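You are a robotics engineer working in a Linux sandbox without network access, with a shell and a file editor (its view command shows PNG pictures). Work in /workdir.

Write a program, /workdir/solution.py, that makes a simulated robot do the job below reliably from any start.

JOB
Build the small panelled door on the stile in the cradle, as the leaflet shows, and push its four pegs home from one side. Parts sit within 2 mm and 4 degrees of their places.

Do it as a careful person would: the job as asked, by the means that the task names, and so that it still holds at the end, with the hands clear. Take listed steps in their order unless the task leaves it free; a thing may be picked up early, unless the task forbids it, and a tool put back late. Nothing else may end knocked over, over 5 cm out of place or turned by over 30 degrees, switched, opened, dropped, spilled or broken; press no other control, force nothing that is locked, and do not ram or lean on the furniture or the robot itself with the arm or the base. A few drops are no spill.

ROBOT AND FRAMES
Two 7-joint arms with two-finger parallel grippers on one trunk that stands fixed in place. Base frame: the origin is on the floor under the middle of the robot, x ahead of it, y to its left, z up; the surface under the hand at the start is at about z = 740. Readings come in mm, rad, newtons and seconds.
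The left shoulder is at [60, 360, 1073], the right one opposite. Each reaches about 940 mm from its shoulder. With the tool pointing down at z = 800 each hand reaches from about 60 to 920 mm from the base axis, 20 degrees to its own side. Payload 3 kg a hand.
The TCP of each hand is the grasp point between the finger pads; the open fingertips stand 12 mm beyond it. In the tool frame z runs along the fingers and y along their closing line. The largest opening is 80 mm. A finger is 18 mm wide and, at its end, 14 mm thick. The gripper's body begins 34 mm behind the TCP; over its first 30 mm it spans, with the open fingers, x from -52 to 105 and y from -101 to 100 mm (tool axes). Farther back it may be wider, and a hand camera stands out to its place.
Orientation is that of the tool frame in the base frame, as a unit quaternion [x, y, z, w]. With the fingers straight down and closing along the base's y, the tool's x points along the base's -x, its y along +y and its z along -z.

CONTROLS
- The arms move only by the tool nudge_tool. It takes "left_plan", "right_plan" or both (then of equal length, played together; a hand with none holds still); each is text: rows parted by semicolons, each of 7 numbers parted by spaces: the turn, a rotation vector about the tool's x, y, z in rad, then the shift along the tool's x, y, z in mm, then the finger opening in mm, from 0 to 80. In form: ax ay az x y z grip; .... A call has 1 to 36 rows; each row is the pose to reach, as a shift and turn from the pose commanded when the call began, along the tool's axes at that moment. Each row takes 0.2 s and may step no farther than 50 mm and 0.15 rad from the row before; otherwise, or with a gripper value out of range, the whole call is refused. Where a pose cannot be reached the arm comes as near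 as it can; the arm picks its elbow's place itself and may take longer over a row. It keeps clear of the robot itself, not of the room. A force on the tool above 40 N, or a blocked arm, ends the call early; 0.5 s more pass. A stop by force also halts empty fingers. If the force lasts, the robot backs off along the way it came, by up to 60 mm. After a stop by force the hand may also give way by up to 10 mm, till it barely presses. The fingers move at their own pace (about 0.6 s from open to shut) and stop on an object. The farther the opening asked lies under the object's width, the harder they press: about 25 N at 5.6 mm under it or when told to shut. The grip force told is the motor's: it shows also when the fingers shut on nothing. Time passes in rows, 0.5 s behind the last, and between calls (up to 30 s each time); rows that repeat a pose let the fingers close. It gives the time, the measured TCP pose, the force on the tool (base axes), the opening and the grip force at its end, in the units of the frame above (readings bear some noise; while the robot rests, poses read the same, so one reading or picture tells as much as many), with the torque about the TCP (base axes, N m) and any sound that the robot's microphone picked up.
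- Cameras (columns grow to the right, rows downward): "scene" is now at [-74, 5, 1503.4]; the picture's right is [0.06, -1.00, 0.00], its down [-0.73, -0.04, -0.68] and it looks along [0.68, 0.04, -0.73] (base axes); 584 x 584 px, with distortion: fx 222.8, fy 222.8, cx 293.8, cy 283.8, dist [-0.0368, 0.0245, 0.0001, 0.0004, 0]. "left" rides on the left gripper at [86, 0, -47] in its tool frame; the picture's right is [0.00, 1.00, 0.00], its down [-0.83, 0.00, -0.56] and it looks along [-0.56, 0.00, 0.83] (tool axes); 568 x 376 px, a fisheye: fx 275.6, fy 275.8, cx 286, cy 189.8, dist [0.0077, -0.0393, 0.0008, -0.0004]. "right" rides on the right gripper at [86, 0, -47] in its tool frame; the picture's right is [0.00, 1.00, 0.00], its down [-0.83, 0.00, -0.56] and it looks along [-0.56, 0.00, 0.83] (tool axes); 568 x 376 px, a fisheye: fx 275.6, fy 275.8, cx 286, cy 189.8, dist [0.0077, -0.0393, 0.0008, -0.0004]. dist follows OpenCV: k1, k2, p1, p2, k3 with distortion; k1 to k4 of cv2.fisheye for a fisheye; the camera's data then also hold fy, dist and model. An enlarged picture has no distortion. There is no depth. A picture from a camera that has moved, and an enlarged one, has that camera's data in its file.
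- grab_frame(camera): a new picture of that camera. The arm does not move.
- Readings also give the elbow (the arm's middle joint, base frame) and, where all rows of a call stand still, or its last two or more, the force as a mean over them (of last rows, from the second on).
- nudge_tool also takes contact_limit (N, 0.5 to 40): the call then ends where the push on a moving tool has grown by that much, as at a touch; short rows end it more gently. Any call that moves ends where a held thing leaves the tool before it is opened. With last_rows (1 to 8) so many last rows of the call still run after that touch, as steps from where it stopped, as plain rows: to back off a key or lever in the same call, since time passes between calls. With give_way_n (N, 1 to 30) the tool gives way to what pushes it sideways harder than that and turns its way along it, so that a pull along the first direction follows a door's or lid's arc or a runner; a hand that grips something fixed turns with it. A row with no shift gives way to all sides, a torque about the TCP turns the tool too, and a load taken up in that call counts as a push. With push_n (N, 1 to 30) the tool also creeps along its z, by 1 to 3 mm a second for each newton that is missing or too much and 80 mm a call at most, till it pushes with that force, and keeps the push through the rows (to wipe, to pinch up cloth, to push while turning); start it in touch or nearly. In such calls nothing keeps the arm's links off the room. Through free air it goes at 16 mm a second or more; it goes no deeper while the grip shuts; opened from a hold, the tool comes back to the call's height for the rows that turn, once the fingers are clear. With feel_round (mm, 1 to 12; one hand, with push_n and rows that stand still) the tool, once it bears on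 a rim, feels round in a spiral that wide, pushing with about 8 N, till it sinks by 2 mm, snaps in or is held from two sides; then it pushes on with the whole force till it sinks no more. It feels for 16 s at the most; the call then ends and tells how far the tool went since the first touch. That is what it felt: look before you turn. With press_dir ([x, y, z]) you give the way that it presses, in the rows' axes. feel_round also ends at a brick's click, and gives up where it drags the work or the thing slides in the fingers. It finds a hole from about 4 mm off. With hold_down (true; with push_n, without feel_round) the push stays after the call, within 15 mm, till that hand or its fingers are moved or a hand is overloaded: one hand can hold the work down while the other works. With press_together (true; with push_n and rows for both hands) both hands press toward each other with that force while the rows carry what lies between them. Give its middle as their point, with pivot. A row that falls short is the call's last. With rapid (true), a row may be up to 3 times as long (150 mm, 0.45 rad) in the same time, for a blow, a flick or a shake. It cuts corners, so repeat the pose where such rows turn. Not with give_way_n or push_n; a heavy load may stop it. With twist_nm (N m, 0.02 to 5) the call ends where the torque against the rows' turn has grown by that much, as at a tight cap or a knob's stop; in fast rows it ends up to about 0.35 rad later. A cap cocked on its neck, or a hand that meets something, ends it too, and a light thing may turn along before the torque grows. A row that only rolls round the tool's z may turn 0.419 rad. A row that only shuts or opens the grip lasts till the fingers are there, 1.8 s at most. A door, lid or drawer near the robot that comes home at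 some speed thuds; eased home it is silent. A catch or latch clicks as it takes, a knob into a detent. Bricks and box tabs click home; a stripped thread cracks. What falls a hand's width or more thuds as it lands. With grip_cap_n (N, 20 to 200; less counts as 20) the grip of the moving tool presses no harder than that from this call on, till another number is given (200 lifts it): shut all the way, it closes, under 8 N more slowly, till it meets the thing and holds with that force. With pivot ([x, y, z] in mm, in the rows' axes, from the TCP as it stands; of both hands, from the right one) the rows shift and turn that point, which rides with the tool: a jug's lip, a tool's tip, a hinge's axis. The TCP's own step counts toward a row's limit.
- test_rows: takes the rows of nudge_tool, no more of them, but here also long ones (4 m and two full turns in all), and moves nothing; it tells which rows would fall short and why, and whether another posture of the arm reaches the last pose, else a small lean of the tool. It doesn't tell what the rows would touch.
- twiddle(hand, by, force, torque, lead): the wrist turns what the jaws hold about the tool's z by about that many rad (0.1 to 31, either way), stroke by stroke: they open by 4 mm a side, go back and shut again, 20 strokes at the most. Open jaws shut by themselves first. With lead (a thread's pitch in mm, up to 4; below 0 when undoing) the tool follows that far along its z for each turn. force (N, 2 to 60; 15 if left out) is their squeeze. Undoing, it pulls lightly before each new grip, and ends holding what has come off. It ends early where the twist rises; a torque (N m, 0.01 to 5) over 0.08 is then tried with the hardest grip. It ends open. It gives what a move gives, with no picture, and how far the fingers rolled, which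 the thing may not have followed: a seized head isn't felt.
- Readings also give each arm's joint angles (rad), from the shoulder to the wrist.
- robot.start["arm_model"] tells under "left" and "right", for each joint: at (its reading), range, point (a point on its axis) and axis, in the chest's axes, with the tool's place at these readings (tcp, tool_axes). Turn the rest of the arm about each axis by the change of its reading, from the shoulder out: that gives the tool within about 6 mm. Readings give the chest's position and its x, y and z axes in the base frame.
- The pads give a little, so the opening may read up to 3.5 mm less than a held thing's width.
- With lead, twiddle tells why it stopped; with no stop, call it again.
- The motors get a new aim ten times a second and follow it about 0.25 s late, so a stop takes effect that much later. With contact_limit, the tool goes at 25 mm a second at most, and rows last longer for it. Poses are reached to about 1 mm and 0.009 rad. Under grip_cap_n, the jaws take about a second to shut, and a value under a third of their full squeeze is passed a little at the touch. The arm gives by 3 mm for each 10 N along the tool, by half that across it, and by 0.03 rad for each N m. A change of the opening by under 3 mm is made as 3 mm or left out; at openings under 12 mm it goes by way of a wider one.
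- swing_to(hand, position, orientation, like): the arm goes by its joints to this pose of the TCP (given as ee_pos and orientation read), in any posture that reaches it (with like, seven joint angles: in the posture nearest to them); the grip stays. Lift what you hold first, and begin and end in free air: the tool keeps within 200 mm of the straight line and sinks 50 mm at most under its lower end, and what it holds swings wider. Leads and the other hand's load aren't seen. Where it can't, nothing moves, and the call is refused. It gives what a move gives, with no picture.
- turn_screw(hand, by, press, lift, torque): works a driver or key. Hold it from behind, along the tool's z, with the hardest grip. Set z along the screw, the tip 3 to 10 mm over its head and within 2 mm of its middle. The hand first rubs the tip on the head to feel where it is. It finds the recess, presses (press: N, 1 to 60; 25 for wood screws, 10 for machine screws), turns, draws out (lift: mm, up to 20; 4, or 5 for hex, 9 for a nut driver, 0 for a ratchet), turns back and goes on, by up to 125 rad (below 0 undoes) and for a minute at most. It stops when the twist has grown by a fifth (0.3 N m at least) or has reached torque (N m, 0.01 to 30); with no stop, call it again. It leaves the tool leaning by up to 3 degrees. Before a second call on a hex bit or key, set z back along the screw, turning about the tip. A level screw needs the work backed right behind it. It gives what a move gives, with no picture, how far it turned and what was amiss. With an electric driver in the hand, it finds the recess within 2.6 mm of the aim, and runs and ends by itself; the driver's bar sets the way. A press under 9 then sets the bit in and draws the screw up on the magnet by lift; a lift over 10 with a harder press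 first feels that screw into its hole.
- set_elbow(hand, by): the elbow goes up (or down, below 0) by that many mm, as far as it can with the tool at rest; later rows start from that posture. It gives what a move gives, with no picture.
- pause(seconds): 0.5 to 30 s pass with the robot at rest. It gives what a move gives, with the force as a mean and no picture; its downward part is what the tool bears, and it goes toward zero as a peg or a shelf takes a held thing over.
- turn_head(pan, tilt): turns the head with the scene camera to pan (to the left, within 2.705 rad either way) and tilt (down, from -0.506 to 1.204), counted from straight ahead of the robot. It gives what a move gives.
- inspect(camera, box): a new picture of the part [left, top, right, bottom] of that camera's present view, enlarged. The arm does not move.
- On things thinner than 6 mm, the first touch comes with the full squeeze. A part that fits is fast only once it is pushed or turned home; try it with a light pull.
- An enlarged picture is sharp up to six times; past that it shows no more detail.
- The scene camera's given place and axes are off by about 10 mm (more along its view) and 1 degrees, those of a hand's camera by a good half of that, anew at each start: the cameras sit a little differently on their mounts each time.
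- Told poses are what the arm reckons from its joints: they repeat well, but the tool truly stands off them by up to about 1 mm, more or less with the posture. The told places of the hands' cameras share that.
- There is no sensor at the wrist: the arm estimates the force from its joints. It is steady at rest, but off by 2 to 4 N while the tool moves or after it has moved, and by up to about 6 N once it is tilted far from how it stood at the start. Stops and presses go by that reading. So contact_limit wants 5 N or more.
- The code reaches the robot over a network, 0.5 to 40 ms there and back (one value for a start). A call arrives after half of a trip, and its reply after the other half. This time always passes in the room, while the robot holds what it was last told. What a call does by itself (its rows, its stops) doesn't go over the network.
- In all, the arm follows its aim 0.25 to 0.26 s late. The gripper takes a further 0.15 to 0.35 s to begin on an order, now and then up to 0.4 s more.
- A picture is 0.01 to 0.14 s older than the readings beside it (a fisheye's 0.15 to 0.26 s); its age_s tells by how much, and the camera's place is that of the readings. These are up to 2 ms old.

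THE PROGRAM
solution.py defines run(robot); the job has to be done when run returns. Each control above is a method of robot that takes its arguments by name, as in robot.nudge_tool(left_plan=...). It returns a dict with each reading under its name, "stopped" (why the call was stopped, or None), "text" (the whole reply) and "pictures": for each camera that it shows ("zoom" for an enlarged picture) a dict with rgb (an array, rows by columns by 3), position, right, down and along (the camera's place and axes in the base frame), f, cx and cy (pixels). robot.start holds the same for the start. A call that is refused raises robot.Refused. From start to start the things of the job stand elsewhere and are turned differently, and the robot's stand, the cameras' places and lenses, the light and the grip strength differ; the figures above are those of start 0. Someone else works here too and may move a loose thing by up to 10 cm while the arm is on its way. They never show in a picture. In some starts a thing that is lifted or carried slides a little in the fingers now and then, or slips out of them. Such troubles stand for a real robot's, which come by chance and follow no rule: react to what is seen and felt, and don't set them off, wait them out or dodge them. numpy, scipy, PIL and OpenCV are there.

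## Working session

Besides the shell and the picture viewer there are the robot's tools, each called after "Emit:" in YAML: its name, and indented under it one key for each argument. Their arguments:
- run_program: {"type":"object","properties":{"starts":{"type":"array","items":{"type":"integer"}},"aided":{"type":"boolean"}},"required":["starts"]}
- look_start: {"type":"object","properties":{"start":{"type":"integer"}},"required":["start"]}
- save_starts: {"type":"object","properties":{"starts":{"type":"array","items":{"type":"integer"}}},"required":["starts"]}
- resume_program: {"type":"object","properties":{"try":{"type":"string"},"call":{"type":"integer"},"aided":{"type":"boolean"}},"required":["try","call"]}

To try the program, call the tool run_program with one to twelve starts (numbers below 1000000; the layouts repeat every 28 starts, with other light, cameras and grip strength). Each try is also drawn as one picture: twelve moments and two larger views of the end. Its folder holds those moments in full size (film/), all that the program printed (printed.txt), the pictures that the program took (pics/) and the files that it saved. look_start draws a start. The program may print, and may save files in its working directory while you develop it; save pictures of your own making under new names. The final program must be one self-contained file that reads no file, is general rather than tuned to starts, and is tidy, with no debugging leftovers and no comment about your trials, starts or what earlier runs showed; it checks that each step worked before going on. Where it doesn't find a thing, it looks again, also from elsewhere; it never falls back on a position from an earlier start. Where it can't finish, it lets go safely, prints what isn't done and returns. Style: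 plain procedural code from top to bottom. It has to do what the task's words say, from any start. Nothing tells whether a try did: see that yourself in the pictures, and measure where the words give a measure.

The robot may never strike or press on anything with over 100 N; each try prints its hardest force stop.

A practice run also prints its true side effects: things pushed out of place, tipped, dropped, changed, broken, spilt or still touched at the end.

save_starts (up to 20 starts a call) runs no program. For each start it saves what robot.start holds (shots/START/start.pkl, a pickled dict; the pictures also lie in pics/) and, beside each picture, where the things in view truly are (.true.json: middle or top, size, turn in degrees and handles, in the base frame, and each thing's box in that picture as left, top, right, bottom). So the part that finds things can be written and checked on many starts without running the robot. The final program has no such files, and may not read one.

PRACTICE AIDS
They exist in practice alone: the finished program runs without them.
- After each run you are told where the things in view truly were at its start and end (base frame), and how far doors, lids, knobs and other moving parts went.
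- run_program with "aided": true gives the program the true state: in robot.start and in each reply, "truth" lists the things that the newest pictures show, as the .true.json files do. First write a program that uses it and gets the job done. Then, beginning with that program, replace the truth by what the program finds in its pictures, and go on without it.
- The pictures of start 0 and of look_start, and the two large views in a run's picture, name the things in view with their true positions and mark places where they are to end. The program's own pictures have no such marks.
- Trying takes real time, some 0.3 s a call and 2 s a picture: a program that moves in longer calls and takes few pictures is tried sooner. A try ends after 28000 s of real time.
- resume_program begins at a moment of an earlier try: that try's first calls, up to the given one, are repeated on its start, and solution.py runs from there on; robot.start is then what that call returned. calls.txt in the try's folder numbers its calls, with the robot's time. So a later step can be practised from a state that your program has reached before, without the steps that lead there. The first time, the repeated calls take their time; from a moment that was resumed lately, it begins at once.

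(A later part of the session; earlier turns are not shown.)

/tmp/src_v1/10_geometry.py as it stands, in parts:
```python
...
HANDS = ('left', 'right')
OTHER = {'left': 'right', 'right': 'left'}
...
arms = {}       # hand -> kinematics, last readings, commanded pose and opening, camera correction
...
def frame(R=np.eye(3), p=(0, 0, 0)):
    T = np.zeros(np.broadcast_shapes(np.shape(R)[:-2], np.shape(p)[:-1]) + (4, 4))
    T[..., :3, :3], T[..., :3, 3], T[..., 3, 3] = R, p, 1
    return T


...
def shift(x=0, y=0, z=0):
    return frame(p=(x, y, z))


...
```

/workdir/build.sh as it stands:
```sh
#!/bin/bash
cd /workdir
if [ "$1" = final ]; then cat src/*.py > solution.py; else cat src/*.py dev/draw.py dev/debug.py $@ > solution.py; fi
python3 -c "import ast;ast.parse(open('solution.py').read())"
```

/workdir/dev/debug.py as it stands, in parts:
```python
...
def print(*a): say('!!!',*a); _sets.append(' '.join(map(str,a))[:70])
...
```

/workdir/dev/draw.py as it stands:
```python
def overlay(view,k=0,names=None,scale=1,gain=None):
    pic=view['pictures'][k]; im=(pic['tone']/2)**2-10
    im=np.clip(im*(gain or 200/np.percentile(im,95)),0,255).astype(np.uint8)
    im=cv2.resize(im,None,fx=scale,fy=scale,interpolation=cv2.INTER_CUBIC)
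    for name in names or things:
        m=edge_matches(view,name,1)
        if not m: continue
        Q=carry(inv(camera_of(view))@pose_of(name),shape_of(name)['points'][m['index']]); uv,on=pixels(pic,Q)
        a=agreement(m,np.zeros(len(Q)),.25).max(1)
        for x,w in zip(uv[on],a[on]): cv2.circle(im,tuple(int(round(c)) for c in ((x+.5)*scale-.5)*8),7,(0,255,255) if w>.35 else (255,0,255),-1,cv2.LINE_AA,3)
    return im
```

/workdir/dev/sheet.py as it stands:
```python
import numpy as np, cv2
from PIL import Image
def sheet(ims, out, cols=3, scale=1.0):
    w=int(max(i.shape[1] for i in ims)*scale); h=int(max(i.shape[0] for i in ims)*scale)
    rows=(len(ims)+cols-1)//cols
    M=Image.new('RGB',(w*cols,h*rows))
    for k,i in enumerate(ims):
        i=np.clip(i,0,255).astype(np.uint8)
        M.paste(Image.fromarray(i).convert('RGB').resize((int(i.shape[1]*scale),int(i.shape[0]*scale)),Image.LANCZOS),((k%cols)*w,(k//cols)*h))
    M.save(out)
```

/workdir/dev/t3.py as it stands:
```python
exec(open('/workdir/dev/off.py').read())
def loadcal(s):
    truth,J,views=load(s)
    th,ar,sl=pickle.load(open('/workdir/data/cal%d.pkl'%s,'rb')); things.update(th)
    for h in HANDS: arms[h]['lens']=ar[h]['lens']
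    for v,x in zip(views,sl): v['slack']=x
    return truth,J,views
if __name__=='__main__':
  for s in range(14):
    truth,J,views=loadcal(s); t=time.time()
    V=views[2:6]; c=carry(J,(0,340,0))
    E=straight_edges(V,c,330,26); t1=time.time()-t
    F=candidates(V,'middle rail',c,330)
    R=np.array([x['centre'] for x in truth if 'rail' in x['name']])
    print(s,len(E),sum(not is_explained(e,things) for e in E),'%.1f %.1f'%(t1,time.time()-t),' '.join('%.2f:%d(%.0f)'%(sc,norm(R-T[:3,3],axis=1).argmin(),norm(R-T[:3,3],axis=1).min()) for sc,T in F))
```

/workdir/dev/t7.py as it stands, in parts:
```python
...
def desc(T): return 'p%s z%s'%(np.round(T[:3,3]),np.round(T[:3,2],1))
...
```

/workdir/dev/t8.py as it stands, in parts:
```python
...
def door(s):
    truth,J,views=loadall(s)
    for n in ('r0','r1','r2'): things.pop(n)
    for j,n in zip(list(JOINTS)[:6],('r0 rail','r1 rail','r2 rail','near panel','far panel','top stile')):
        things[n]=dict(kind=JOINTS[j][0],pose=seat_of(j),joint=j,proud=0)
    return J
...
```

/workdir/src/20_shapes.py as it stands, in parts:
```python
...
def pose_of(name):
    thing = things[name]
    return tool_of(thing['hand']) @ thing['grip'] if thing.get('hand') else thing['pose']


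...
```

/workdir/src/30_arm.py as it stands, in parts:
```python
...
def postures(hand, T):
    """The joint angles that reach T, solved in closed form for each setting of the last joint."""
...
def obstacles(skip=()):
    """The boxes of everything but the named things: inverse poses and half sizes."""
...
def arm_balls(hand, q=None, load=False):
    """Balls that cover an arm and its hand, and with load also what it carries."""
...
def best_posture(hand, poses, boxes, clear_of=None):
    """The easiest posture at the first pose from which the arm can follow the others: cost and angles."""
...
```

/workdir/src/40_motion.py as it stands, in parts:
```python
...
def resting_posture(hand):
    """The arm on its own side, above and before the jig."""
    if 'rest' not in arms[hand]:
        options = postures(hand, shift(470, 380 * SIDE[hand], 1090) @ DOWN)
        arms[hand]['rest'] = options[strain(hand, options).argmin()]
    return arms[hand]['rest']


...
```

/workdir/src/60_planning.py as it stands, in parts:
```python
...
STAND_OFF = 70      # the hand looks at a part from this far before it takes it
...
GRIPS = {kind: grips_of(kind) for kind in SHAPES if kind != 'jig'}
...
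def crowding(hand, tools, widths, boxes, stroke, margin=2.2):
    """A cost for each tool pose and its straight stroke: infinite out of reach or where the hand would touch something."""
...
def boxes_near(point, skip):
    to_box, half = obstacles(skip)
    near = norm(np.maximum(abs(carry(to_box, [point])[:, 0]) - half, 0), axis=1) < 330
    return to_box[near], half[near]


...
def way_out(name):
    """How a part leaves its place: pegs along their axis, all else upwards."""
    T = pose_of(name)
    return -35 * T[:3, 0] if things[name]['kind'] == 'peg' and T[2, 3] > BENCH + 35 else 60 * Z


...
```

```bash
cd /workdir; cat src/65*.py src/70*.py src/75*.py src/80*.py
```

```text
# ---------------------------------------------------------------- looking

def look(robot, hand, *subjects):
    """A wide picture from where the hand stands, or one round the first set of points, and one round each further set."""
    note(robot.pause(seconds=.5))
    shots = []
    for points in subjects:
        low, high = np.array([98, 0]), np.array([474, 376])
        if points is not None:
            Q = carry(inv(arms[hand]['pose'] @ CAMERA @ arms[hand]['lens']), points)
            uv = np.clip((286, 190) + 276 * unit(Q[:, :2]) * np.arctan2(norm(Q[:, :2], axis=1), Q[:, 2])[:, None], low, high)
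            half = np.clip(np.ptp(uv, axis=0).max() / 2 + 8, 48, 150)
            middle = np.clip((uv.min(0) + uv.max(0)) / 2, low + half, high - half)
            low, high = middle - half, middle + half
        shots.append(robot.inspect(camera=hand, box=[int(v) for v in (*low, *high)])['pictures']['zoom'])
    return make_view(hand, shots)


def corners_of(name):
    return carry(pose_of(name), shape_of(name)['corners'])


def patch(centre, radius):
    return centre + grid((-radius, radius), (-radius, radius), [0])


def survey(robot, hand, centre, radius, sides):
    """Views of a round area from several sides, each an azimuth and an elevation."""
    views = []
    rest(robot, OTHER[hand])
    for azimuth, elevation in sides:
        posture = viewpoint(hand, patch(centre, radius / 2), azimuth, elevation, 190 + radius)
        if posture is not None:
            travel(robot, hand, posture)
            views.append(look(robot, hand, patch(centre, radius), *(patch(p, radius * .4) for p in patch(centre, radius * .4))))
    return views


def find_jig(robot):
    """Finds the jig with the parts that stand on it, and calibrates the cameras. Returns the left hand's views."""
    for hand in HANDS:
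        rest(robot, hand)
    for pan in (0, 20, -20):
        views = []
        for hand in HANDS:
            if pan:
                glide(robot, hand, forward(hand, resting_posture(hand))[0] @ spin(Z, pan) @ spin(Y, 15))
            views.append(look(robot, hand, None))
        board = find_board(views)
        if board is not None:
            things['jig'] = dict(kind='jig', pose=board)
            things.update({name: dict(kind=kind, pose=board @ T) for name, (kind, T) in ON_THE_JIG.items()})
            views = survey(robot, 'right', carry(board, (-20, -230, 40)), 150, ((0, 35), (-55, 55), (70, 55), (0, 80)))
            left = survey(robot, 'left', carry(board, (-10, 330, 20)), 210, ((0, 68), (60, 55), (-45, 50), (-95, 60)))
            if calibrate(views + left):
                return left
    raise Setback('the jig was not found')


def weigh_rails(views, names):
    """Adds what the views tell of holes and grooves, then makes one rail the middle one and turns the grooves right."""
    rails = [name for name in things if 'rail' in name]
    for name in names:
        things[name]['votes'] = things[name].get('votes', 0) + rail_evidence(views, name)
    middle = max(rails, key=lambda name: things[name]['votes'][0] - things[name]['votes'][1:].max())
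    for name in rails:
        thing = things[name]
        if not thing.get('joint'):
            thing['kind'] = 'middle rail' if name == middle else 'end rail'
            if thing['kind'] == 'end rail' and thing['votes'][2] > thing['votes'][1]:
                set_pose(name, pose_of(name) @ spin(Z, 180))
                thing['votes'] = thing['votes'][[0, 2, 1]]


def find_parts(robot, kinds, centre, views=()):
    """Looks for loose parts, given as name -> kind: near the centre first, then over the whole bench."""
    areas = [centre] + list(carry(pose_of('jig'), grid((-60, -260), (330, 0, -330), [20])))
    for area in areas[:1] + sorted(areas[1:], key=lambda p: norm(p - centre)):
        if not views:
            views = survey(robot, 'left' if area[1] > 0 else 'right', area, 210, ((0, 68), (60, 55), (-60, 55), (0, 45)))
            adjust(views)
        guesses = {}
        for name, kind in kinds.items():
            if name not in things:
                guesses[kind] = guesses.get(kind) or guess_poses(views, SHAPES[kind], area, 330)
                if pick_out(views, name, kind, guesses[kind]) > FOUND and 'rail' in name:
                    things[name]['votes'] = rail_evidence(views, name)
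        if all(name in things for name in kinds):
            adjust(views, [[name] for name in kinds])
            return weigh_rails(views, [])
        views = ()
    raise Setback('not found: ' + ', '.join(name for name in kinds if name not in things))


def view_suits(view):
    votes = np.concatenate([support([view], name) for name in standing()])
    return votes.sum() / (len(votes) + 150)


def settle(views):
    """Places each view by the things it shows, follows the jig, which stands loose, and measures how the door's parts lean."""
    jig, door = pose_of('jig'), ['stile'] + list(fitted().values())
    set_pose('stile', jig @ ON_THE_JIG['stile'][1])
    for joint in [joint for joint in JOINTS if joint in fitted()]:
        set_pose(fitted()[joint], frame(p=-way_into(joint) * things[fitted()[joint]]['proud']) @ seat_of(joint))
    for view in views:
        found = []
        for mm in (0, 2.5, 7):
            if max(found, default=[0])[0] < (.62 if mm < 5 else .42):
                view['slack'] = np.zeros(6)
                if mm:
                    place_view(view, mm, .25)
                adjust([view], width=1.2, slack=(1.2 + mm / 2, .22))
                found.append((view_suits(view) - mm / 80, list(view['slack'])))
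        view['slack'] = np.array(max(found)[1])
    riders = [name for name in standing() if abs(carry(inv(jig), pose_of(name)[:3, 3])[:2] / (170, 430)).max() < 1]
    adjust(views, [riders], spread=((.6, .6, .1), (.005, .005, .06)))
    adjust(views, [[name] for name in door], width=.7, spread=(.3, .3))
    for view in views:
        mount = CAMERA @ arms[view['hand']]['lens']
        arms[view['hand']]['error'] = mount @ twist(view['slack']) @ inv(mount)


def slides(name):
    """Poses to which a held part may have slid between the pads, as changes in its own frame."""
    pads = inv(things[name]['grip']) @ shift(z=3)
    reach = min(1, shape_of(name)['radius'] / 60)
    steps = grid(np.arange(-15, 16, 1.5) * reach, [0], np.arange(-9, 22, 1.5) * reach, np.arange(-30, 31, 1.5))
    return pads @ frame(turn(Y, np.radians(steps[:, 3])), steps[:, :3]) @ inv(pads)


def refit(views, name, changes=None, mm=2, degrees=2):
    """Measures a part anew where it is thought to be, or after the likeliest of the changes; tells how well it then suits."""
    settle(views)
    shape, starts, found = shape_of(name), [pose_of(name)], []
    if changes is not None:
        others = pose_of(name) @ changes
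        others = others[np.argsort(-likeness(views, shape, others, 100))[:200]]
        for T in others[np.argsort(-likeness(views, shape, others, 600))[:40]]:
            if len(starts) < 4 and min(largest_gap(name, T, start) for start in starts) > 3:
                starts.append(T)
    for T in starts:
        set_pose(name, T)
        search(views, [name], mm, degrees)
        for width in (1, .6):
            adjust(views, [[name]], [], width, (mm * .7, degrees * .7), slack=None)
        found.append((suits(views, name) - (.05 if found else 0), pose_of(name)))
    score, T = max(found, key=lambda f: f[0])
    set_pose(name, T if score > SEEN else starts[0])
    return score


def largest_gap(name, A, B):
    """How far the farthest corner of a part moves from one pose to the other."""
    return norm(carry(A, shape_of(name)['corners']) - carry(B, shape_of(name)['corners']), axis=1).max()


def as_told(hand, T):
    """The pose that the arm must be told for its tool to stand at T."""
    return T @ inv(arms[hand]['error'])


# ---------------------------------------------------------------- handling a part

def check_hold(name):
    """Raises a setback if the jaws have lost the part."""
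    thing = things[name]
    if thing.get('hand') and arms[thing['hand']]['gap'] < 2.5:
        thing.update(pose=pose_of(name), hand=None, lost=True)
        raise Setback('the %s slipped out of the jaws' % name)
    if thing.get('hand'):
        thing['width'] = arms[thing['hand']]['gap']


def release(robot, hand):
    """Opens the jaws a little and backs out."""
    name = held_by(hand)
    if name:
        things[name].update(pose=pose_of(name), hand=None)
    set_jaws(robot, hand, max(arms[hand]['gap'] + PLAY + 1, 13))
    glide(robot, hand, arms[hand]['aim'] @ shift(z=-45), 8)


def lift_askew(robot, hand, normal, stroke):
    """Draws a part that is pinched askew out of its slot: leaning against the pinch, so that it does not wedge."""
    aim = arms[hand]['aim']
    lean = frame(p=3 * np.sign(normal @ aim[:3, 2]) * normal) @ aim
    glide(robot, hand, lean)
    glide(robot, hand, frame(p=stroke) @ lean, 15)
    glide(robot, hand, frame(p=stroke * 1.1) @ lean, grip_cap_n=200)


def take(robot, name, plan):
    """Looks at the part from close by and shuts the jaws on it, where it lies or in the other hand."""
    hand, thing, giver = plan['hand'], things[name], things[name].get('hand')
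    set_jaws(robot, hand, plan['width'] + PLAY + abs(plan['skew']) / 3)
    travel(robot, hand, plan['posture'])
    expected = pose_of(name)
    view = look(robot, hand, None, corners_of(name))
    check_hold(name)
    if refit([view], name, slides(name) if giver else None, 2.5 if giver else 2) < SEEN:
        thing['lost'] = not giver
        raise Setback('the %s is not where it was' % name)
    if max(apart(expected, pose_of(name))) > 6:
        raise Setback('the %s has moved' % name)
    target = as_told(hand, pose_of(name) @ plan['tool'] @ shift(z=3) @ spin(X, plan['skew']) @ shift(z=-3))
    glide(robot, hand, target @ shift(z=-45), grip_cap_n=20 if plan['skew'] else 200)
    if not glide(robot, hand, target, 4, contact_limit=10):
        glide(robot, hand, target @ shift(z=-STAND_OFF))
        thing['failed'] = thing.get('failed', []) + [plan['tool']]
        raise Setback('the hand met something on its way to the %s' % name)
    set_jaws(robot, hand, 0)
    if not -4.5 < arms[hand]['gap'] - plan['width'] < 2 + abs(plan['skew']) / 3:
        release(robot, hand)
        thing['failed'] = thing.get('failed', []) + [plan['tool']]
        raise Setback('the jaws did not close on the %s' % name)
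    stroke, normal = way_out(name), (pose_of(name) @ plan['tool'])[:3, 1]
    thing.update(hand=hand, grip=inv(plan['tool']), failed=[])
    if giver:
        release(robot, giver)
        rest(robot, giver)
    elif plan['skew']:
        lift_askew(robot, hand, normal, stroke)
    else:
        glide(robot, hand, frame(p=stroke) @ arms[hand]['aim'], 5)
    check_hold(name)


def study_grip(robot, name):
    """Measures how the part sits in the hand; a rail also shows its groove and hole well from here."""
    view = look(robot, things[name]['hand'], None, corners_of(name))
    check_hold(name)
    if refit([view], name, slides(name)) > SEEN and 'rail' in name:
        weigh_rails([view], [name])


def bring(robot, name, goals):
    """Picks the part up and passes it on until a hand can carry it before one of the goals. Returns that goal."""
    thing, kind = things[name], things[name]['kind']
    goals = ways_in(name, goals)
    if not thing.get('hand'):
        plan = plan_pick(name, goals)
        if not plan:
            thing['hemmed in'] = True
            raise Setback('there is no grip on the %s' % name)
        rest(robot, OTHER[plan['hand']])
        take(robot, name, plan)
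    for _ in range(4):
        study_grip(robot, name)
        if thing['kind'] != kind:
            raise Setback('the %s is of the other kind' % name)
        hand, tool = thing['hand'], inv(thing['grip'])
        costs = placing_costs(name, hand, dict(tool=tool[None], width=np.array([thing['width']])), goals, .8)[:, 0]
        _, goal, posture = plan_placing(name, hand, tool, goals, costs)
        if goal:
            rest(robot, OTHER[hand])
            travel(robot, hand, posture)
            thing['grip'] = thing['grip'] @ inv(goal['turn'])
            return dict(goal, pose=goal['pose'] @ inv(goal['turn']))
        plan = plan_hand_over(name, goals)
        if not plan:
            break
        rest(robot, plan['hand'])
        travel(robot, hand, plan['offer'])
        take(robot, name, plan)
    thing['awkward'] = True
    raise Setback('there is no way to bring the %s to its place' % name)


def put_aside(robot, name):
    """Lays a part on a free spot of the board."""
    shape, boxes, goals = shape_of(name), obstacles([name]), []
    for x, y, yaw in grid((-135, -110, 0, 50), np.arange(-400, 401, 40), np.arange(0, 180, 30)):
        T = pose_of('jig') @ shift(x, y, 12) @ spin(Z, yaw) @ spin(Y, -90) @ shift(shape['boxes'][0, 1, 0])
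        skin = carry(T, shape['skin'])
        room = -depth_inside(skin * [1, 1, 0] + [0, 0, BENCH + 46], boxes)
        if room > 18 and -depth_inside(skin + 12 * Z, boxes) > 11 and abs(carry(inv(pose_of('jig')), skin)[:, :2] / (170, 430)).max() < 1:
            goals.append(dict(pose=T, way=-Z, depth=20, cost=norm(T[:3, 3] - pose_of(name)[:3, 3]) / 300 + 10 / room))
    goals = sorted(goals, key=lambda goal: goal['cost'])[:12]
    goal = bring(robot, name, goals + [dict(goal, pose=goal['pose'] @ spin(Z, 180)) for goal in goals])
    hand = things[name]['hand']
    study_grip(robot, name)
    glide(robot, hand, as_told(hand, shift(z=8) @ goal['pose'] @ inv(things[name]['grip'])), 8)
    push(robot, hand, -Z, 10, 6)
    release(robot, hand)
    things[name]['lost'] = refit([look(robot, hand, None, corners_of(name))], name) < SEEN


# ---------------------------------------------------------------- making the joints

def post_watcher(robot, name, goal):
    """Takes the free hand to where its camera sees the joint from another side; returns the hands that see it."""
    hand = things[name]['hand']
    watcher, seated = OTHER[hand], goal['pose'] @ inv(things[name]['grip'])
    strokes = [frame(p=-goal['way'] * goal['depth'] * k) @ seated for k in (0, .5, 1)] + [seated @ shift(z=-45)]
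    keep_off = np.concatenate([put_balls(T, hand_balls(50)) for T in strokes] + [arm_balls(hand) + [*goal['way'] * 35, 15]])
    points = carry(frame(p=-goal['way'] * goal['depth'] / 2) @ goal['pose'], shape_of(name)['skin'][::4])
    azimuth = 20 if things[name]['kind'] in ('panel', 'stile') else 55
    for distance in (200, 270, 340, 420)[things[name]['kind'] != 'peg':]:
        posture = viewpoint(watcher, points, azimuth * SIDE[hand], 28, distance, keep_off)
        if posture is not None:
            set_jaws(robot, watcher, 80)
            travel(robot, watcher, posture)
            return hand, watcher
    return hand,


def look_at_joint(robot, name, way, eyes):
    """Views of a part, with close ones of the end that goes in."""
    part = corners_of(name)
    end = part[part @ way > (part @ way).max() - 8]
    spots = [end.mean(0) + grid(*[(-30, 30)] * 3)]
    if things[name]['kind'] == 'stile':
        spots = [spots[0] + pose_of(name)[:3, 1] * y for y in (-120, 120)]
    return [look(robot, hand, None, part, *spots) for hand in eyes]


def line_up(robot, name, goal, eyes):
    """Brings the part to just before its joint, by sight."""
    hand = things[name]['hand']
    for attempt in range(6):
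        views = look_at_joint(robot, name, goal['way'], eyes)
        check_hold(name)
        if refit(views, name, slides(name)) < SEEN:
            raise Setback('the %s is not seen in the hand' % name)
        target = goal_for(goal['joint'], goal['short'] + goal['depth'] + 5)['pose']
        if things[name]['kind'] == 'peg':
            set_pose(name, pose_of(name) @ spin(X, -np.degrees(untwist(inv(target) @ pose_of(name))[3])))
        error = largest_gap(name, pose_of(name), target)
        glide(robot, hand, target @ inv(pose_of(name)) @ arms[hand]['aim'], 6)
        if error < 1.2 + .2 * attempt:
            return
    raise Setback('the %s would not line up' % name)


def measure_joint(robot, name, joint, eyes, missing):
    """Looks whether a part that was let go stands in the joint, and how far it stands proud."""
    thing, way, depth = things[name], way_into(joint), JOINTS[joint][4]
    thing.update(joint=joint, proud=max(0, missing), pose=frame(p=-way * max(0, missing)) @ seat_of(joint))
    inward = way @ thing['pose'][:3, :3]
    changes = frame(p=inward * (thing['proud'] - np.arange(0, depth, .7))[:, None])
    views = look_at_joint(robot, name, way, eyes)
    if refit(views, name, changes, .4 + abs(inward), 2 if thing['kind'] == 'peg' else .5) < SEEN:
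        thing.update(joint=None, lost=True)
        raise Setback('the %s does not stand in its joint' % name)
    thing['proud'] = max(0, misfit(name, joint)[0])


def insert(robot, name, goal):
    """Pushes the held part into its joint and lets go."""
    hand, joint, way = things[name]['hand'], goal['joint'], goal['way']
    eyes = post_watcher(robot, name, goal)
    for _ in range(3):
        line_up(robot, name, goal, eyes)
        for force in (8, 22):
            missing = misfit(name, joint)[0] - goal['short']
            if force == 8 or 1 < missing < goal['depth'] - 5:
                push(robot, hand, way, missing + force / 2.5 * (not goal['short']), force)
                check_hold(name)
        missing = misfit(name, joint)[0] - goal['short']
        if missing < 4 or missing < goal['depth'] / 2 < 20:
            release(robot, hand)
            return measure_joint(robot, name, joint, eyes, missing + goal['short'] * (things[name]['kind'] == 'peg'))
        glide(robot, hand, frame(p=-way * (goal['depth'] + 8 - missing)) @ arms[hand]['aim'], 3)
    raise Setback('the %s would not go in' % name)


def press_home(robot, name):
    """Presses with shut fingertips on a part that stands proud of its seat."""
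    joint, kind = things[name]['joint'], things[name]['kind']
    way, missing, T = way_into(joint), things[name]['proud'], pose_of(name)
    spot = T[:3, 3] + way * ((corners_of(name) - T[:3, 3]) @ way).min()
    if kind == 'stile':
        spot += T[:3, 1] * np.clip(-8000 * T[:3, 1] @ way, -100, 100)
    plan = plan_press(name, spot, way, missing)
    if not plan:
        raise Setback('the %s cannot be pressed home' % name)
    hand = plan['hand']
    rest(robot, OTHER[hand])
    set_jaws(robot, hand, 0)
    travel(robot, hand, plan['posture'])
    settle([look(robot, hand, None, corners_of(name))])
    touch = as_told(hand, frame(p=pose_of(name)[:3, 3] - T[:3, 3]) @ plan['tool'])
    glide(robot, hand, frame(p=-way * 6) @ touch, 8)
    push(robot, hand, way, 22 + missing, 28)
    glide(robot, hand, frame(p=-way * 45) @ touch, 8)
    measure_joint(robot, name, joint, [hand], 0)


# ---------------------------------------------------------------- the job

RAILS = {'rail %d' % k: 'middle rail' for k in (1, 2, 3)}
PROUD = {'panel': 3, 'stile': 1.1, 'peg': 1.1}      # a part that stands farther out of its seat is pressed home
SHORT = {'panel': (0, 8, 16, 24), 'peg': (0, 3, 6, 10)}     # how early the jaws may let go where they have no room


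def lying_on(name):
    """The loose parts that are in the way of lifting this one."""
    skin = carry(pose_of(name), shape_of(name)['skin'])
    swept = np.concatenate([skin + z * Z for z in range(8, 60, 8)])
    return [other for other in loose() if other != name and not things[name].get('hand')
            and depth_inside(swept, obstacles(set(things) - {other})) > 0 and pose_of(other)[2, 3] > pose_of(name)[2, 3]]


def fit_next(robot, kind):
    """Fits one loose part of this kind, or first clears away a rail that hinders it."""
    name = min(loose(kind), key=lambda name: (not things[name].get('hand'), len(lying_on(name)), 'hemmed in' in things[name]))
    for other in loose():
        if things[other].get('hand') and (other != name or things[other].pop('awkward', False)):
            return put_aside(robot, other)
    cover = lying_on(name)
    if not cover and things[name].pop('hemmed in', False):
        cover = sorted((other for other in loose() if other != name and 'rail' in other),
                       key=lambda other: apart(pose_of(other), pose_of(name))[0])
    if cover:
        return put_aside(robot, (lying_on(cover[0]) or cover)[0])
    joints = [joint for joint in JOINTS if JOINTS[joint][0] == kind and joint not in fitted()]
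    goals = [goal_for(joint, short) for joint in (joints[:1] if kind == 'peg' else joints) for short in SHORT.get(kind, [0])]
    insert(robot, name, bring(robot, name, goals))


def find_lost(robot, name):
    thing = things.pop(name)
    try:
        find_parts(robot, {name: thing['kind']}, thing['pose'][:3, 3] * [1, 1, 0] + (BENCH + 30) * Z)
    finally:
        things.setdefault(name, thing)


def next_step(robot):
    """Does what is due next; tells whether there was anything left to do."""
    for hand in HANDS:
        if held_by(hand):
            set_jaws(robot, hand, 0)
            check_hold(held_by(hand))
    lost = [name for name in things if things[name].get('lost')]
    proud = [name for name in fitted().values()
             if things[name]['proud'] > PROUD.get(things[name]['kind'], 1.5) and things[name].get('pressed', 0) < 3]
    kinds = [kind for kind, *_ in JOINTS.values() if loose(kind)]
    if not set(RAILS) <= set(things):
        things.clear()
        views = find_jig(robot)
        find_parts(robot, RAILS, carry(pose_of('jig'), (-10, 330, 20)), views)
    elif lost:
        find_lost(robot, lost[0])
    elif proud and not any(map(held_by, HANDS)):
        things[proud[0]]['pressed'] = things[proud[0]].get('pressed', 0) + 1
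        press_home(robot, proud[0])
    elif kinds:
        fit_next(robot, kinds[0])
    else:
        return False
    return True


def run(robot):
    set_up_arms(robot.start)
    setbacks = []
    while len(setbacks) < 30 and max(map(setbacks.count, setbacks), default=0) < 4:
        try:
            if not next_step(robot):
                break
        except Setback as setback:
            print(setback)
            setbacks.append(str(setback))
    for hand in HANDS:
        rest(robot, hand)
```

```bash
cd /workdir; cat dev/debug.py dev/t8.py dev/resume.py dev/ed.py
```

```text
import time, os, pickle, traceback, copy, builtins
from PIL import Image
np.set_printoptions(precision=2,suppress=True,linewidth=170)
_t0=time.time(); _n=[0]; _calls=[0]; _rt=[0]; _shots=[0]; _log=open('log.txt','w'); _sets=[]; _refits=[]
def say(*a): builtins.print('[%4.0f %3d]'%(time.time()-_t0,_calls[0]),*a,flush=True,file=_log)
def print(*a): say('!!!',*a); _sets.append(' '.join(map(str,a))[:70])
def pv(T): return untwist(T)*[1,1,1,57.3,57.3,57.3]
def save_sheet(ims,tag):
    _n[0]+=1; M=np.concatenate(ims,1); Image.fromarray(M).save('v%03d_%s.jpg'%(_n[0],tag.replace(' ','_')),quality=80); return _n[0]
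def wrap(fn,after=None,before=None):
    f=globals()[fn]
    def g(*a,**k):
        b=before(*a,**k) if before else None
        r=f(*a,**k)
        if after: after(r,b,*a,**k)
        return r
    globals()[fn]=g
def _mv(r,b,hand,shots): r['shots']=list(range(_shots[0]-len(shots),_shots[0]))
wrap('make_view',_mv)
def bare(views): return [{k:copy.deepcopy(x) for k,x in v.items() if k!='pictures'} for v in views]
def _pre(views,name,changes=None,*a):
    _refits.append(dict(things=copy.deepcopy(things),arms=copy.deepcopy(arms),views=bare(views),name=name,changes=None if changes is None else len(changes),args=a))
    return pose_of(name)
def _refit(r,b,views,name,*a,**k):
    n=save_sheet([overlay(v,i) for v in views for i in range(min(2,len(v['pictures'])))],name)
    say(' refit v%d'%n,name,'score %.2f'%r,'n',[len(support([v],name)) for v in views],'moved',np.round(pv(inv(b)@pose_of(name)),1),'at',np.round(pose_of(name)[:3,3],1),
        'views',np.array([view_suits(v) for v in views]),np.round([norm(v['slack'][:3]) for v in views],1),*(['gap',arms[things[name]['hand']]['gap']] if things[name].get('hand') else []))
wrap('refit',_refit,_pre)
wrap('take',None,lambda robot,name,plan: say('take',name,things[name]['kind'],plan['hand'],'w',plan['width'],'skew',plan['skew'],'tcp in part',plan['tool'][:3,3],'z',(pose_of(name)@plan['tool'])[:3,2],'from',things[name].get('hand')))
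wrap('set_jaws',lambda r,b,robot,hand,o: o==0 and say(' gap',hand,arms[hand]['gap']))
wrap('push',lambda r,b,robot,hand,way,d,f: say(' push',hand,'asked %.1f went %.1f'%(d,(arms[hand]['pose'][:3,3]-b)@way),'limit',f,r,'F',arms[hand]['force']),lambda robot,hand,*a: arms[hand]['pose'][:3,3])
wrap('insert',None,lambda robot,name,goal: say('insert',name,goal.get('joint'),things[name]['hand'],'short',goal['short'],'z',arms[things[name]['hand']]['pose'][:3,2]))
wrap('put_aside',None,lambda robot,name: say('put aside',name))
wrap('weigh_rails',lambda *a: say(' votes',{n:(t['kind'][:3],np.round(t['votes']-t['votes'].max()).tolist()) for n,t in things.items() if 'rail' in n and not t.get('joint')}))
wrap('pick_out',lambda r,b,views,name,*a: say(' pick_out',name,'%.2f'%r,pose_of(name)[:3,3] if name in things else ''))
wrap('calibrate',lambda r,b,views: say('calibrated',r,pv(pose_of('jig')),[pv(arms[h]['lens']) for h in HANDS],np.array([support([v],'jig').mean() for v in views])))
wrap('measure_joint',lambda r,b,robot,name,joint,*a: say('SEATED',name,joint,np.array(misfit(name,joint)),'jig',pv(pose_of('jig'))[[0,1,2,5]]))
wrap('press_home',None,lambda robot,name: say('press',name,things[name]['proud']))
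def _save(robot):
    pickle.dump((things,arms),open('state_%d.pkl'%_calls[0],'wb')); say('--- step')
wrap('next_step',None,_save)
class Spy:
    def __init__(s,r): s.r=r; s.start=r.start; s.Refused=r.Refused
    def __getattr__(s,k):
        f=getattr(s.r,k)
        def g(**kw):
            t=time.time(); rep=f(**kw); _calls[0]+=1; _rt[0]+=time.time()-t; _shots[0]+=k=='inspect'
            for l in rep.get('text','').split('\n'):
                if any(w in l.lower() for w in ('heard','stopped','short')) and 'as was asked' not in l: say('   TEXT',k,l[:160])
            return rep
        return g
_run=run
def run(robot):
    try: _run(Spy(robot))
    except Exception: say(traceback.format_exc()); _sets.append(traceback.format_exc()[-300:])
    say('end; robot time',round(_rt[0]))
    pickle.dump(_refits,open('refits.pkl','wb'))
    builtins.print('fitted',len(fitted()),'proud',[round(float(things[n]['proud']),1) for n in fitted().values()],_sets[-6:],len(_sets))
src=open('/workdir/dev/t7.py').read(); exec(src[:src.index("print({k:len")])
def door(s):
    truth,J,views=loadall(s)
    for n in ('r0','r1','r2'): things.pop(n)
    for j,n in zip(list(JOINTS)[:6],('r0 rail','r1 rail','r2 rail','near panel','far panel','top stile')):
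        things[n]=dict(kind=JOINTS[j][0],pose=seat_of(j),joint=j,proud=0)
    return J
if sys.argv[0].endswith('t8.py'):
  for s in map(int,sys.argv[1:]):
    print(s,door(s)[1,3])
    for k,j in enumerate(list(JOINTS)[6:]):
        n='peg %d'%(k+1); g=sim(n,[goal_for(j,x) for x in SHORT['peg']])
        things[n]=dict(kind='peg',pose=seat_of(j),joint=j,proud=3)
        t=time.time(); p=plan_press(n,seat_of(j)[:3,3]-17*X,X,3); print('      short',g and g['short'],'press',p and (p['hand'],desc(p['tool'])),'%.1f'%(time.time()-t))
# usage: resume.py RUN CALL [call offset]  -> debug build with the saved state embedded
import sys,base64,subprocess,zlib
run,call=sys.argv[1],int(sys.argv[2])
b=base64.b64encode(zlib.compress(open('/workdir/runs/%s/state_%d.pkl'%(run,call),'rb').read())).decode()
open('/tmp/res.py','w').write('''
import base64,zlib
def set_up_arms(start):
    t,a=pickle.loads(zlib.decompress(base64.b64decode(%r))); things.update(t); arms.update(a); note(start); _calls[0]=%d
'''%(b,call))
subprocess.run(['/workdir/build.sh','/tmp/res.py']+sys.argv[3:])

def sub(p,*pairs):
    p='/workdir/'+(p if '/' in p else 'src/'+p); s=open(p).read()
    for a,b in zip(pairs[::2],pairs[1::2]):
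        assert a in s,(p,a)
        s=s.replace(a,b)
    open(p,'w').write(s)
def cut(p,a,b,new):
    p='/workdir/'+(p if '/' in p else 'src/'+p); s=open(p).read(); i=s.index(a); j=s.index(b,i) if b else len(s)
    open(p,'w').write(s[:i]+new+s[j:])
```

```bash
cd /workdir; cat dev/t7.py; cat dev/off.py; time python3 dev/t8.py 6 3 0 1 5; nproc
```

```text
__name__='x'
exec(open('/workdir/dev/t3.py').read())
def loadall(s):
    truth,J,views=load(s)
    th,ar,sl=pickle.load(open('/workdir/data/all%d.pkl'%s,'rb')); things.update(th)
    for h in HANDS:
        arms[h]['joints']=resting_posture(h); arms[h]['pose']=forward(h,arms[h]['joints'])[0]
    return truth,J,views
def G(T,way,depth): return dict(pose=pose_of('stile')@T,way=way,depth=depth,cost=0)
def hold(name,plan,q):
    h=plan['hand']; things[name].update(hand=h,grip=inv(plan['tool']),width=plan['width'])
def desc(T): return 'p%s z%s'%(np.round(T[:3,3]),np.round(T[:3,2],1))
def sim(name,goals):
    t=time.time(); goals=ways_in(name,goals); p=plan_pick(name,goals)
    if not p: print('  ',name,'NO PICK'); things.pop(name); return
    out='pick %s w%d sk%d %s'%(p['hand'],p['width'],p['skew'],desc(pose_of(name)@p['tool'])); hold(name,p,None)
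    for k in range(4):
        th=things[name]; tool=inv(th['grip'])
        c,goal,q=plan_placing(name,th['hand'],tool,goals,placing_costs(name,th['hand'],dict(tool=tool[None],width=np.array([th['width']])),goals)[:,0])
        if goal: break
        p=plan_hand_over(name,goals)
        if not p: out+=' NO HANDOVER'; break
        out+=' -> %s w%d'%(p['hand'],p['width']); hold(name,p,None)
    if goal:
        out+=' place %.1f %s'%(c,desc(goal['pose']@tool)); things[name].update(hand=None,pose=goal['pose'])
    else: things.pop(name); out+=' FAIL'
    print('  ',name,out,'%.1fs'%(time.time()-t),flush=True); return goal
print({k:len(v['cost']) for k,v in GRIPS.items()})
for s in map(int,sys.argv[1:]):
    truth,J,views=loadall(s); print(s,J[1,3])
    rails=['r0','r1','r2']; mid=[r for r in rails if things[r]['kind']=='middle rail'][0]; ends=[r for r in rails if r!=mid]
    ends.sort(key=lambda r:-pose_of(r)[2,3])
    saved={r:things[r] for r in ends if pose_of(r)[2,3]>pose_of(mid)[2,3]+10 and norm(pose_of(r)[:3,3]-pose_of(mid)[:3,3])<110}
    for r in saved: things.pop(r)
    sim(mid,[G(shift(z=72),-Z,29)]); things.update(saved)
    gs=[G(shift(0,126.1,72)@spin(Z,180),-Z,29),G(shift(0,-126.1,72),-Z,29)]
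    for r in ends:
        g=sim(r,gs)
        if g: gs=[x for x in gs if norm(x['pose'][:3,3]-g['pose'][:3,3])>5]
    sim('near panel',[G(shift(0,63,71.4),-Z,140)]); sim('far panel',[G(shift(0,-63,71.4),-Z,140)])
    sim('top stile',[G(shift(z=144)@UPSIDE_DOWN,-Z,29)])
    for k,(y,z) in enumerate(((126.1,5.1),(-126.1,5.1),(126.1,139),(-126.1,139))): sim('peg %d'%(k+1),[G(shift(-11,y,z),X,21)])
import sys,glob,pickle,time
sys.path.insert(0,'/workdir/dev')
from sheet import sheet
for _f in sorted(glob.glob('/workdir/src/*.py')): exec(compile(open(_f).read(),_f,'exec'))
exec(open('/workdir/dev/draw.py').read())
np.set_printoptions(precision=2,suppress=True,linewidth=170)
def load(s):
    truth,J,log=pickle.load(open('/workdir/data/%d.pkl'%s,'rb'))
    things.clear(); views=[]
    for l in log:
        arms.clear(); arms.update({h:dict(a,error=np.eye(4)) for h,a in l['arms'].items()})
        views.append(make_view(l['hand'],l['pics']))
    return truth,J,views
6 -120.0
   peg 1 pick right w13 sk0 p[ 704. -355.  793.] z[ 0.5  0.  -0.8] NO HANDOVER FAIL 0.2s
      short None press ('left', 'p[749.   7. 796.] z[ 1.   0.  -0.3]') 0.0
   peg 2 pick right w13 sk0 p[ 704. -395.  793.] z[ 0.5  0.  -0.8] NO HANDOVER FAIL 0.2s
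      short None press ('right', 'p[ 748. -246.  800.] z[ 0.9 -0.2 -0.5]') 0.0
   peg 3 pick right w13 sk0 p[ 704. -435.  793.] z[ 0.5  0.  -0.8] place 0.8 p[763.   6. 937.] z[ 0.5  0.2 -0.8] 0.4s
      short 0 press ('right', 'p[750.   6. 934.] z[1. 0. 0.]') 0.3
   peg 4 pick right w13 sk0 p[ 704. -475.  793.] z[ 0.5  0.  -0.8] place 0.8 p[ 764. -246.  937.] z[ 0.5  0.  -0.9] 0.4s
      short 0 press ('right', 'p[ 749. -250.  935.] z[ 1.  -0.3  0. ]') 0.3
3 -70.0
   peg 1 pick right w13 sk0 p[ 703. -306.  794.] z[ 0.5  0.  -0.8] NO HANDOVER FAIL 0.2s
      short None press ('right', 'p[748.  56. 796.] z[ 1.   0.  -0.3]') 0.0
   peg 2 pick right w13 sk0 p[ 703. -346.  794.] z[ 0.5  0.  -0.8] NO HANDOVER FAIL 0.2s
      short None press ('right', 'p[ 748. -198.  797.] z[ 1.  -0.1 -0.2]') 0.1
   peg 3 pick right w13 sk0 p[ 703. -386.  794.] z[ 0.5  0.  -0.8] place 0.8 p[763.  54. 937.] z[ 0.5  0.4 -0.8] 0.4s
      short 0 press ('right', 'p[750.  56. 935.] z[1. 0. 0.]') 0.3
   peg 4 pick right w13 sk0 p[ 703. -426.  794.] z[ 0.5  0.  -0.8] place 0.8 p[ 763. -197.  937.] z[ 0.5  0.  -0.9] 0.5s
      short 0 press ('left', 'p[ 750. -196.  935.] z[1. 0. 0.]') 0.2
0 -20.0
   peg 1 pick right w13 sk0 p[ 701. -255.  793.] z[ 0.9 -0.1 -0.4] place 0.8 p[761. 106. 803.] z[ 0.9 -0.  -0.5] 0.2s
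      short 0 press ('right', 'p[748. 107. 797.] z[ 1.   0.  -0.3]') 0.0
   peg 2 pick right w13 sk0 p[ 701. -295.  793.] z[ 0.9 -0.1 -0.4] place 0.8 p[ 761. -146.  803.] z[ 0.9 -0.1 -0.5] 0.2s
      short 0 press ('left', 'p[ 747. -147.  797.] z[ 1.  -0.  -0.3]') 0.0
   peg 3 pick right w13 sk0 p[ 702. -335.  794.] z[ 0.5 -0.  -0.8] place 0.8 p[763. 105. 938.] z[ 0.5  0.4 -0.8] 0.3s
      short 0 press ('right', 'p[750. 106. 935.] z[1. 0. 0.]') 0.3
   peg 4 pick right w13 sk0 p[ 702. -375.  794.] z[ 0.5 -0.  -0.8] place 0.8 p[ 762. -146.  938.] z[ 0.5 -0.  -0.9] 0.5s
      short 0 press ('left', 'p[ 749. -146.  935.] z[1. 0. 0.]') 0.3
1 30.0
   peg 1 pick left w13 sk0 p[ 702. -205.  793.] z[ 0.9  0.  -0.5] place 0.8 p[762. 156. 803.] z[ 0.9  0.1 -0.5] 0.2s
      short 0 press ('right', 'p[748. 156. 797.] z[ 1.   0.  -0.3]') 0.0
   peg 2 pick right w13 sk0 p[ 702. -245.  793.] z[ 0.9 -0.1 -0.4] place 0.8 p[762. -96. 803.] z[ 0.9  0.  -0.5] 0.3s
      short 0 press ('left', 'p[748. -97. 797.] z[ 1.  -0.  -0.3]') 0.0
   peg 3 pick right w13 sk0 p[ 703. -285.  794.] z[ 0.5  0.  -0.8] place 0.8 p[763. 155. 937.] z[ 0.5  0.4 -0.8] 0.3s
      short 0 press ('right', 'p[750. 156. 935.] z[1. 0. 0.]') 0.3
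   peg 4 pick right w13 sk0 p[ 703. -325.  794.] z[ 0.5  0.  -0.8] place 0.8 p[763. -97. 938.] z[ 0.5  0.2 -0.8] 0.5s
      short 0 press ('left', 'p[750. -96. 935.] z[1. 0. 0.]') 0.3
5 80.0
   peg 1 pick left w13 sk0 p[ 702. -155.  793.] z[ 0.9  0.  -0.5] place 0.8 p[762. 205. 803.] z[ 0.9  0.1 -0.5] 0.2s
      short 0 press ('left', 'p[747. 206. 800.] z[ 0.9  0.2 -0.5]') 0.1
   peg 2 pick left w13 sk0 p[ 702. -195.  793.] z[ 0.9  0.  -0.5] place 0.8 p[762. -46. 803.] z[ 0.9 -0.  -0.5] 0.3s
      short 0 press ('right', 'p[748. -47. 797.] z[ 1.  -0.  -0.3]') 0.1
   peg 3 pick right w13 sk0 p[ 703. -235.  794.] z[ 0.5 -0.  -0.8] place 0.8 p[763. 204. 937.] z[ 0.5  0.6 -0.6] 0.8s
      short 0 press ('right', 'p[750. 206. 935.] z[1. 0. 0.]') 0.3
   peg 4 pick right w13 sk0 p[ 703. -275.  794.] z[ 0.5 -0.  -0.8] place 0.8 p[763. -47. 938.] z[ 0.5  0.2 -0.8] 0.5s
      short 0 press ('left', 'p[750. -46. 935.] z[1. 0. 0.]') 0.3
2
real	0m12.248s
user	0m12.567s
sys	0m0.292s
```

View /workdir/start0/pics/000_scene.png

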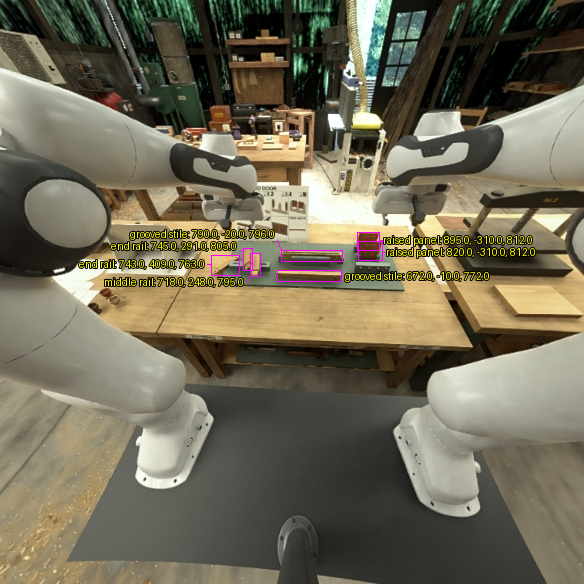

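```bash
cd /workdir; cat > dev/t9.py <<'E'
import sys
src=open('/workdir/dev/t8.py').read(); a=sys.argv; sys.argv=['x']; exec(src)
J=door(int(a[1]))
g=GRIPS['peg']
for n in ('peg 1','peg 2'):
  T=pose_of(n); stroke=way_out(n); boxes=boxes_near(T[:3,3],[n])
  for hand in HANDS:
    tools=T@g['tool']; c=crowding(hand,tools,g['width'],boxes,stroke)
    other=arm_balls(OTHER[hand],resting_posture(OTHER[hand]))
    for k in range(len(tools)):
        poses=[tools[k]@shift(z=-STAND_OFF),tools[k],frame(p=stroke)@tools[k]]
        cost,q=best_posture(hand,poses,obstacles(),other)
        print(n,hand,desc(tools[k]),'%.2f %.2f %.2f'%(g['cost'][k],c[k],cost),[len(postures(hand,P)) for P in poses],q)
print(arms['right']['range'])
E
python3 dev/t9.py 6
```

```text
peg 1 left p[ 703. -355.  792.] z[ 0.9  0.  -0.5] 1.02 inf inf [0, 0, 0] None
peg 1 left p[ 704. -355.  793.] z[ 0.7  0.  -0.7] 1.08 inf inf [0, 0, 0] None
peg 1 left p[ 704. -355.  793.] z[ 0.5  0.  -0.8] 1.01 inf inf [0, 0, 0] None
peg 1 left p[ 703. -354.  792.] z[ 0.9 -0.1 -0.4] 1.27 inf inf [0, 0, 0] None
peg 1 left p[ 704. -354.  793.] z[ 0.7 -0.2 -0.6] 1.33 inf inf [0, 0, 0] None
peg 1 left p[ 704. -354.  793.] z[ 0.5 -0.2 -0.8] 1.26 inf inf [0, 0, 0] None
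peg 1 left p[ 703. -355.  792.] z[ 0.9  0.1 -0.4] 1.27 inf inf [0, 0, 0] None
peg 1 left p[ 704. -355.  793.] z[ 0.7  0.2 -0.6] 1.33 inf inf [0, 0, 0] None
peg 1 left p[ 704. -355.  793.] z[ 0.5  0.2 -0.8] 1.26 inf inf [0, 0, 0] None
peg 1 right p[ 703. -355.  792.] z[ 0.9  0.  -0.5] 1.02 0.62 inf [0, 0, 0] None
peg 1 right p[ 704. -355.  793.] z[ 0.7  0.  -0.7] 1.08 0.68 0.82 [83, 61, 63] [-1.25  1.06  1.14  2.23 -2.53  0.62 -1.46]
peg 1 right p[ 704. -355.  793.] z[ 0.5  0.  -0.8] 1.01 0.65 0.01 [139, 132, 114] [-0.02  0.55 -0.13  1.94 -2.16 -0.15 -1.05]
peg 1 right p[ 703. -354.  792.] z[ 0.9 -0.1 -0.4] 1.27 0.66 inf [0, 0, 0] None
peg 1 right p[ 704. -354.  793.] z[ 0.7 -0.2 -0.6] 1.33 0.72 0.30 [90, 64, 70] [-0.63  0.55  0.64  2.2  -2.46  0.55 -1.09]
peg 1 right p[ 704. -354.  793.] z[ 0.5 -0.2 -0.8] 1.26 0.69 0.01 [123, 140, 125] [-0.04  0.47  0.    2.11 -1.72  0.21 -1.59]
peg 1 right p[ 703. -355.  792.] z[ 0.9  0.1 -0.4] 1.27 0.67 inf [0, 0, 0] None
peg 1 right p[ 704. -355.  793.] z[ 0.7  0.2 -0.6] 1.33 0.73 0.36 [84, 62, 66] [ 0.65  0.55 -0.64  2.2   2.47  0.54  1.09]
peg 1 right p[ 704. -355.  793.] z[ 0.5  0.2 -0.8] 1.26 inf 0.01 [146, 141, 122] [0.03 0.47 0.03 2.11 1.73 0.19 1.58]
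peg 2 left p[ 703. -395.  792.] z[ 0.9  0.  -0.5] 1.02 inf inf [0, 0, 0] None
peg 2 left p[ 704. -395.  793.] z[ 0.7  0.  -0.7] 1.08 inf inf [0, 0, 0] None
peg 2 left p[ 704. -395.  793.] z[ 0.5  0.  -0.8] 1.01 inf inf [0, 0, 0] None
peg 2 left p[ 703. -394.  792.] z[ 0.9 -0.1 -0.4] 1.27 inf inf [0, 0, 0] None
peg 2 left p[ 704. -394.  793.] z[ 0.7 -0.2 -0.6] 1.33 inf inf [0, 0, 0] None
peg 2 left p[ 704. -394.  793.] z[ 0.5 -0.2 -0.8] 1.26 inf inf [0, 0, 0] None
peg 2 left p[ 703. -395.  792.] z[ 0.9  0.1 -0.4] 1.27 inf inf [0, 0, 0] None
peg 2 left p[ 704. -395.  793.] z[ 0.7  0.2 -0.6] 1.33 inf inf [0, 0, 0] None
peg 2 left p[ 704. -395.  793.] z[ 0.5  0.2 -0.8] 1.26 inf inf [0, 0, 0] None
peg 2 right p[ 703. -395.  792.] z[ 0.9  0.  -0.5] 1.02 0.62 inf [0, 0, 0] None
peg 2 right p[ 704. -395.  793.] z[ 0.7  0.  -0.7] 1.08 0.68 0.72 [84, 61, 64] [ 1.14  0.96 -1.1   2.23  2.52  0.62  1.34]
peg 2 right p[ 704. -395.  793.] z[ 0.5  0.  -0.8] 1.01 0.65 0.01 [144, 137, 117] [-0.09  0.54  0.2   1.97  2.02 -0.14  1.13]
peg 2 right p[ 703. -394.  792.] z[ 0.9 -0.1 -0.4] 1.27 0.67 inf [0, 0, 0] None
peg 2 right p[ 704. -394.  793.] z[ 0.7 -0.2 -0.6] 1.33 0.73 0.60 [84, 62, 63] [-0.9   0.64  0.82  2.21 -2.52  0.57 -1.22]
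peg 2 right p[ 704. -394.  793.] z[ 0.5 -0.2 -0.8] 1.26 inf 0.01 [142, 136, 123] [ 0.02  0.48 -0.15  2.09 -1.78  0.11 -1.55]
peg 2 right p[ 703. -395.  792.] z[ 0.9  0.1 -0.4] 1.27 0.67 inf [0, 0, 0] None
peg 2 right p[ 704. -395.  793.] z[ 0.7  0.2 -0.6] 1.33 0.73 0.11 [94, 71, 74] [ 0.29  0.48 -0.37  2.18  2.41  0.49  0.96]
peg 2 right p[ 704. -395.  793.] z[ 0.5  0.2 -0.8] 1.26 inf 0.02 [109, 123, 136] [ 0.28  0.49 -0.33  2.12  1.72  0.37  1.62]
[[-2.86  2.86]
 [-1.73  1.73]
 [-2.86  2.86]
 [ 0.1   3.04]
 [-2.86  2.86]
 [-0.58  3.12]
 [-3.65  2.08]]
```

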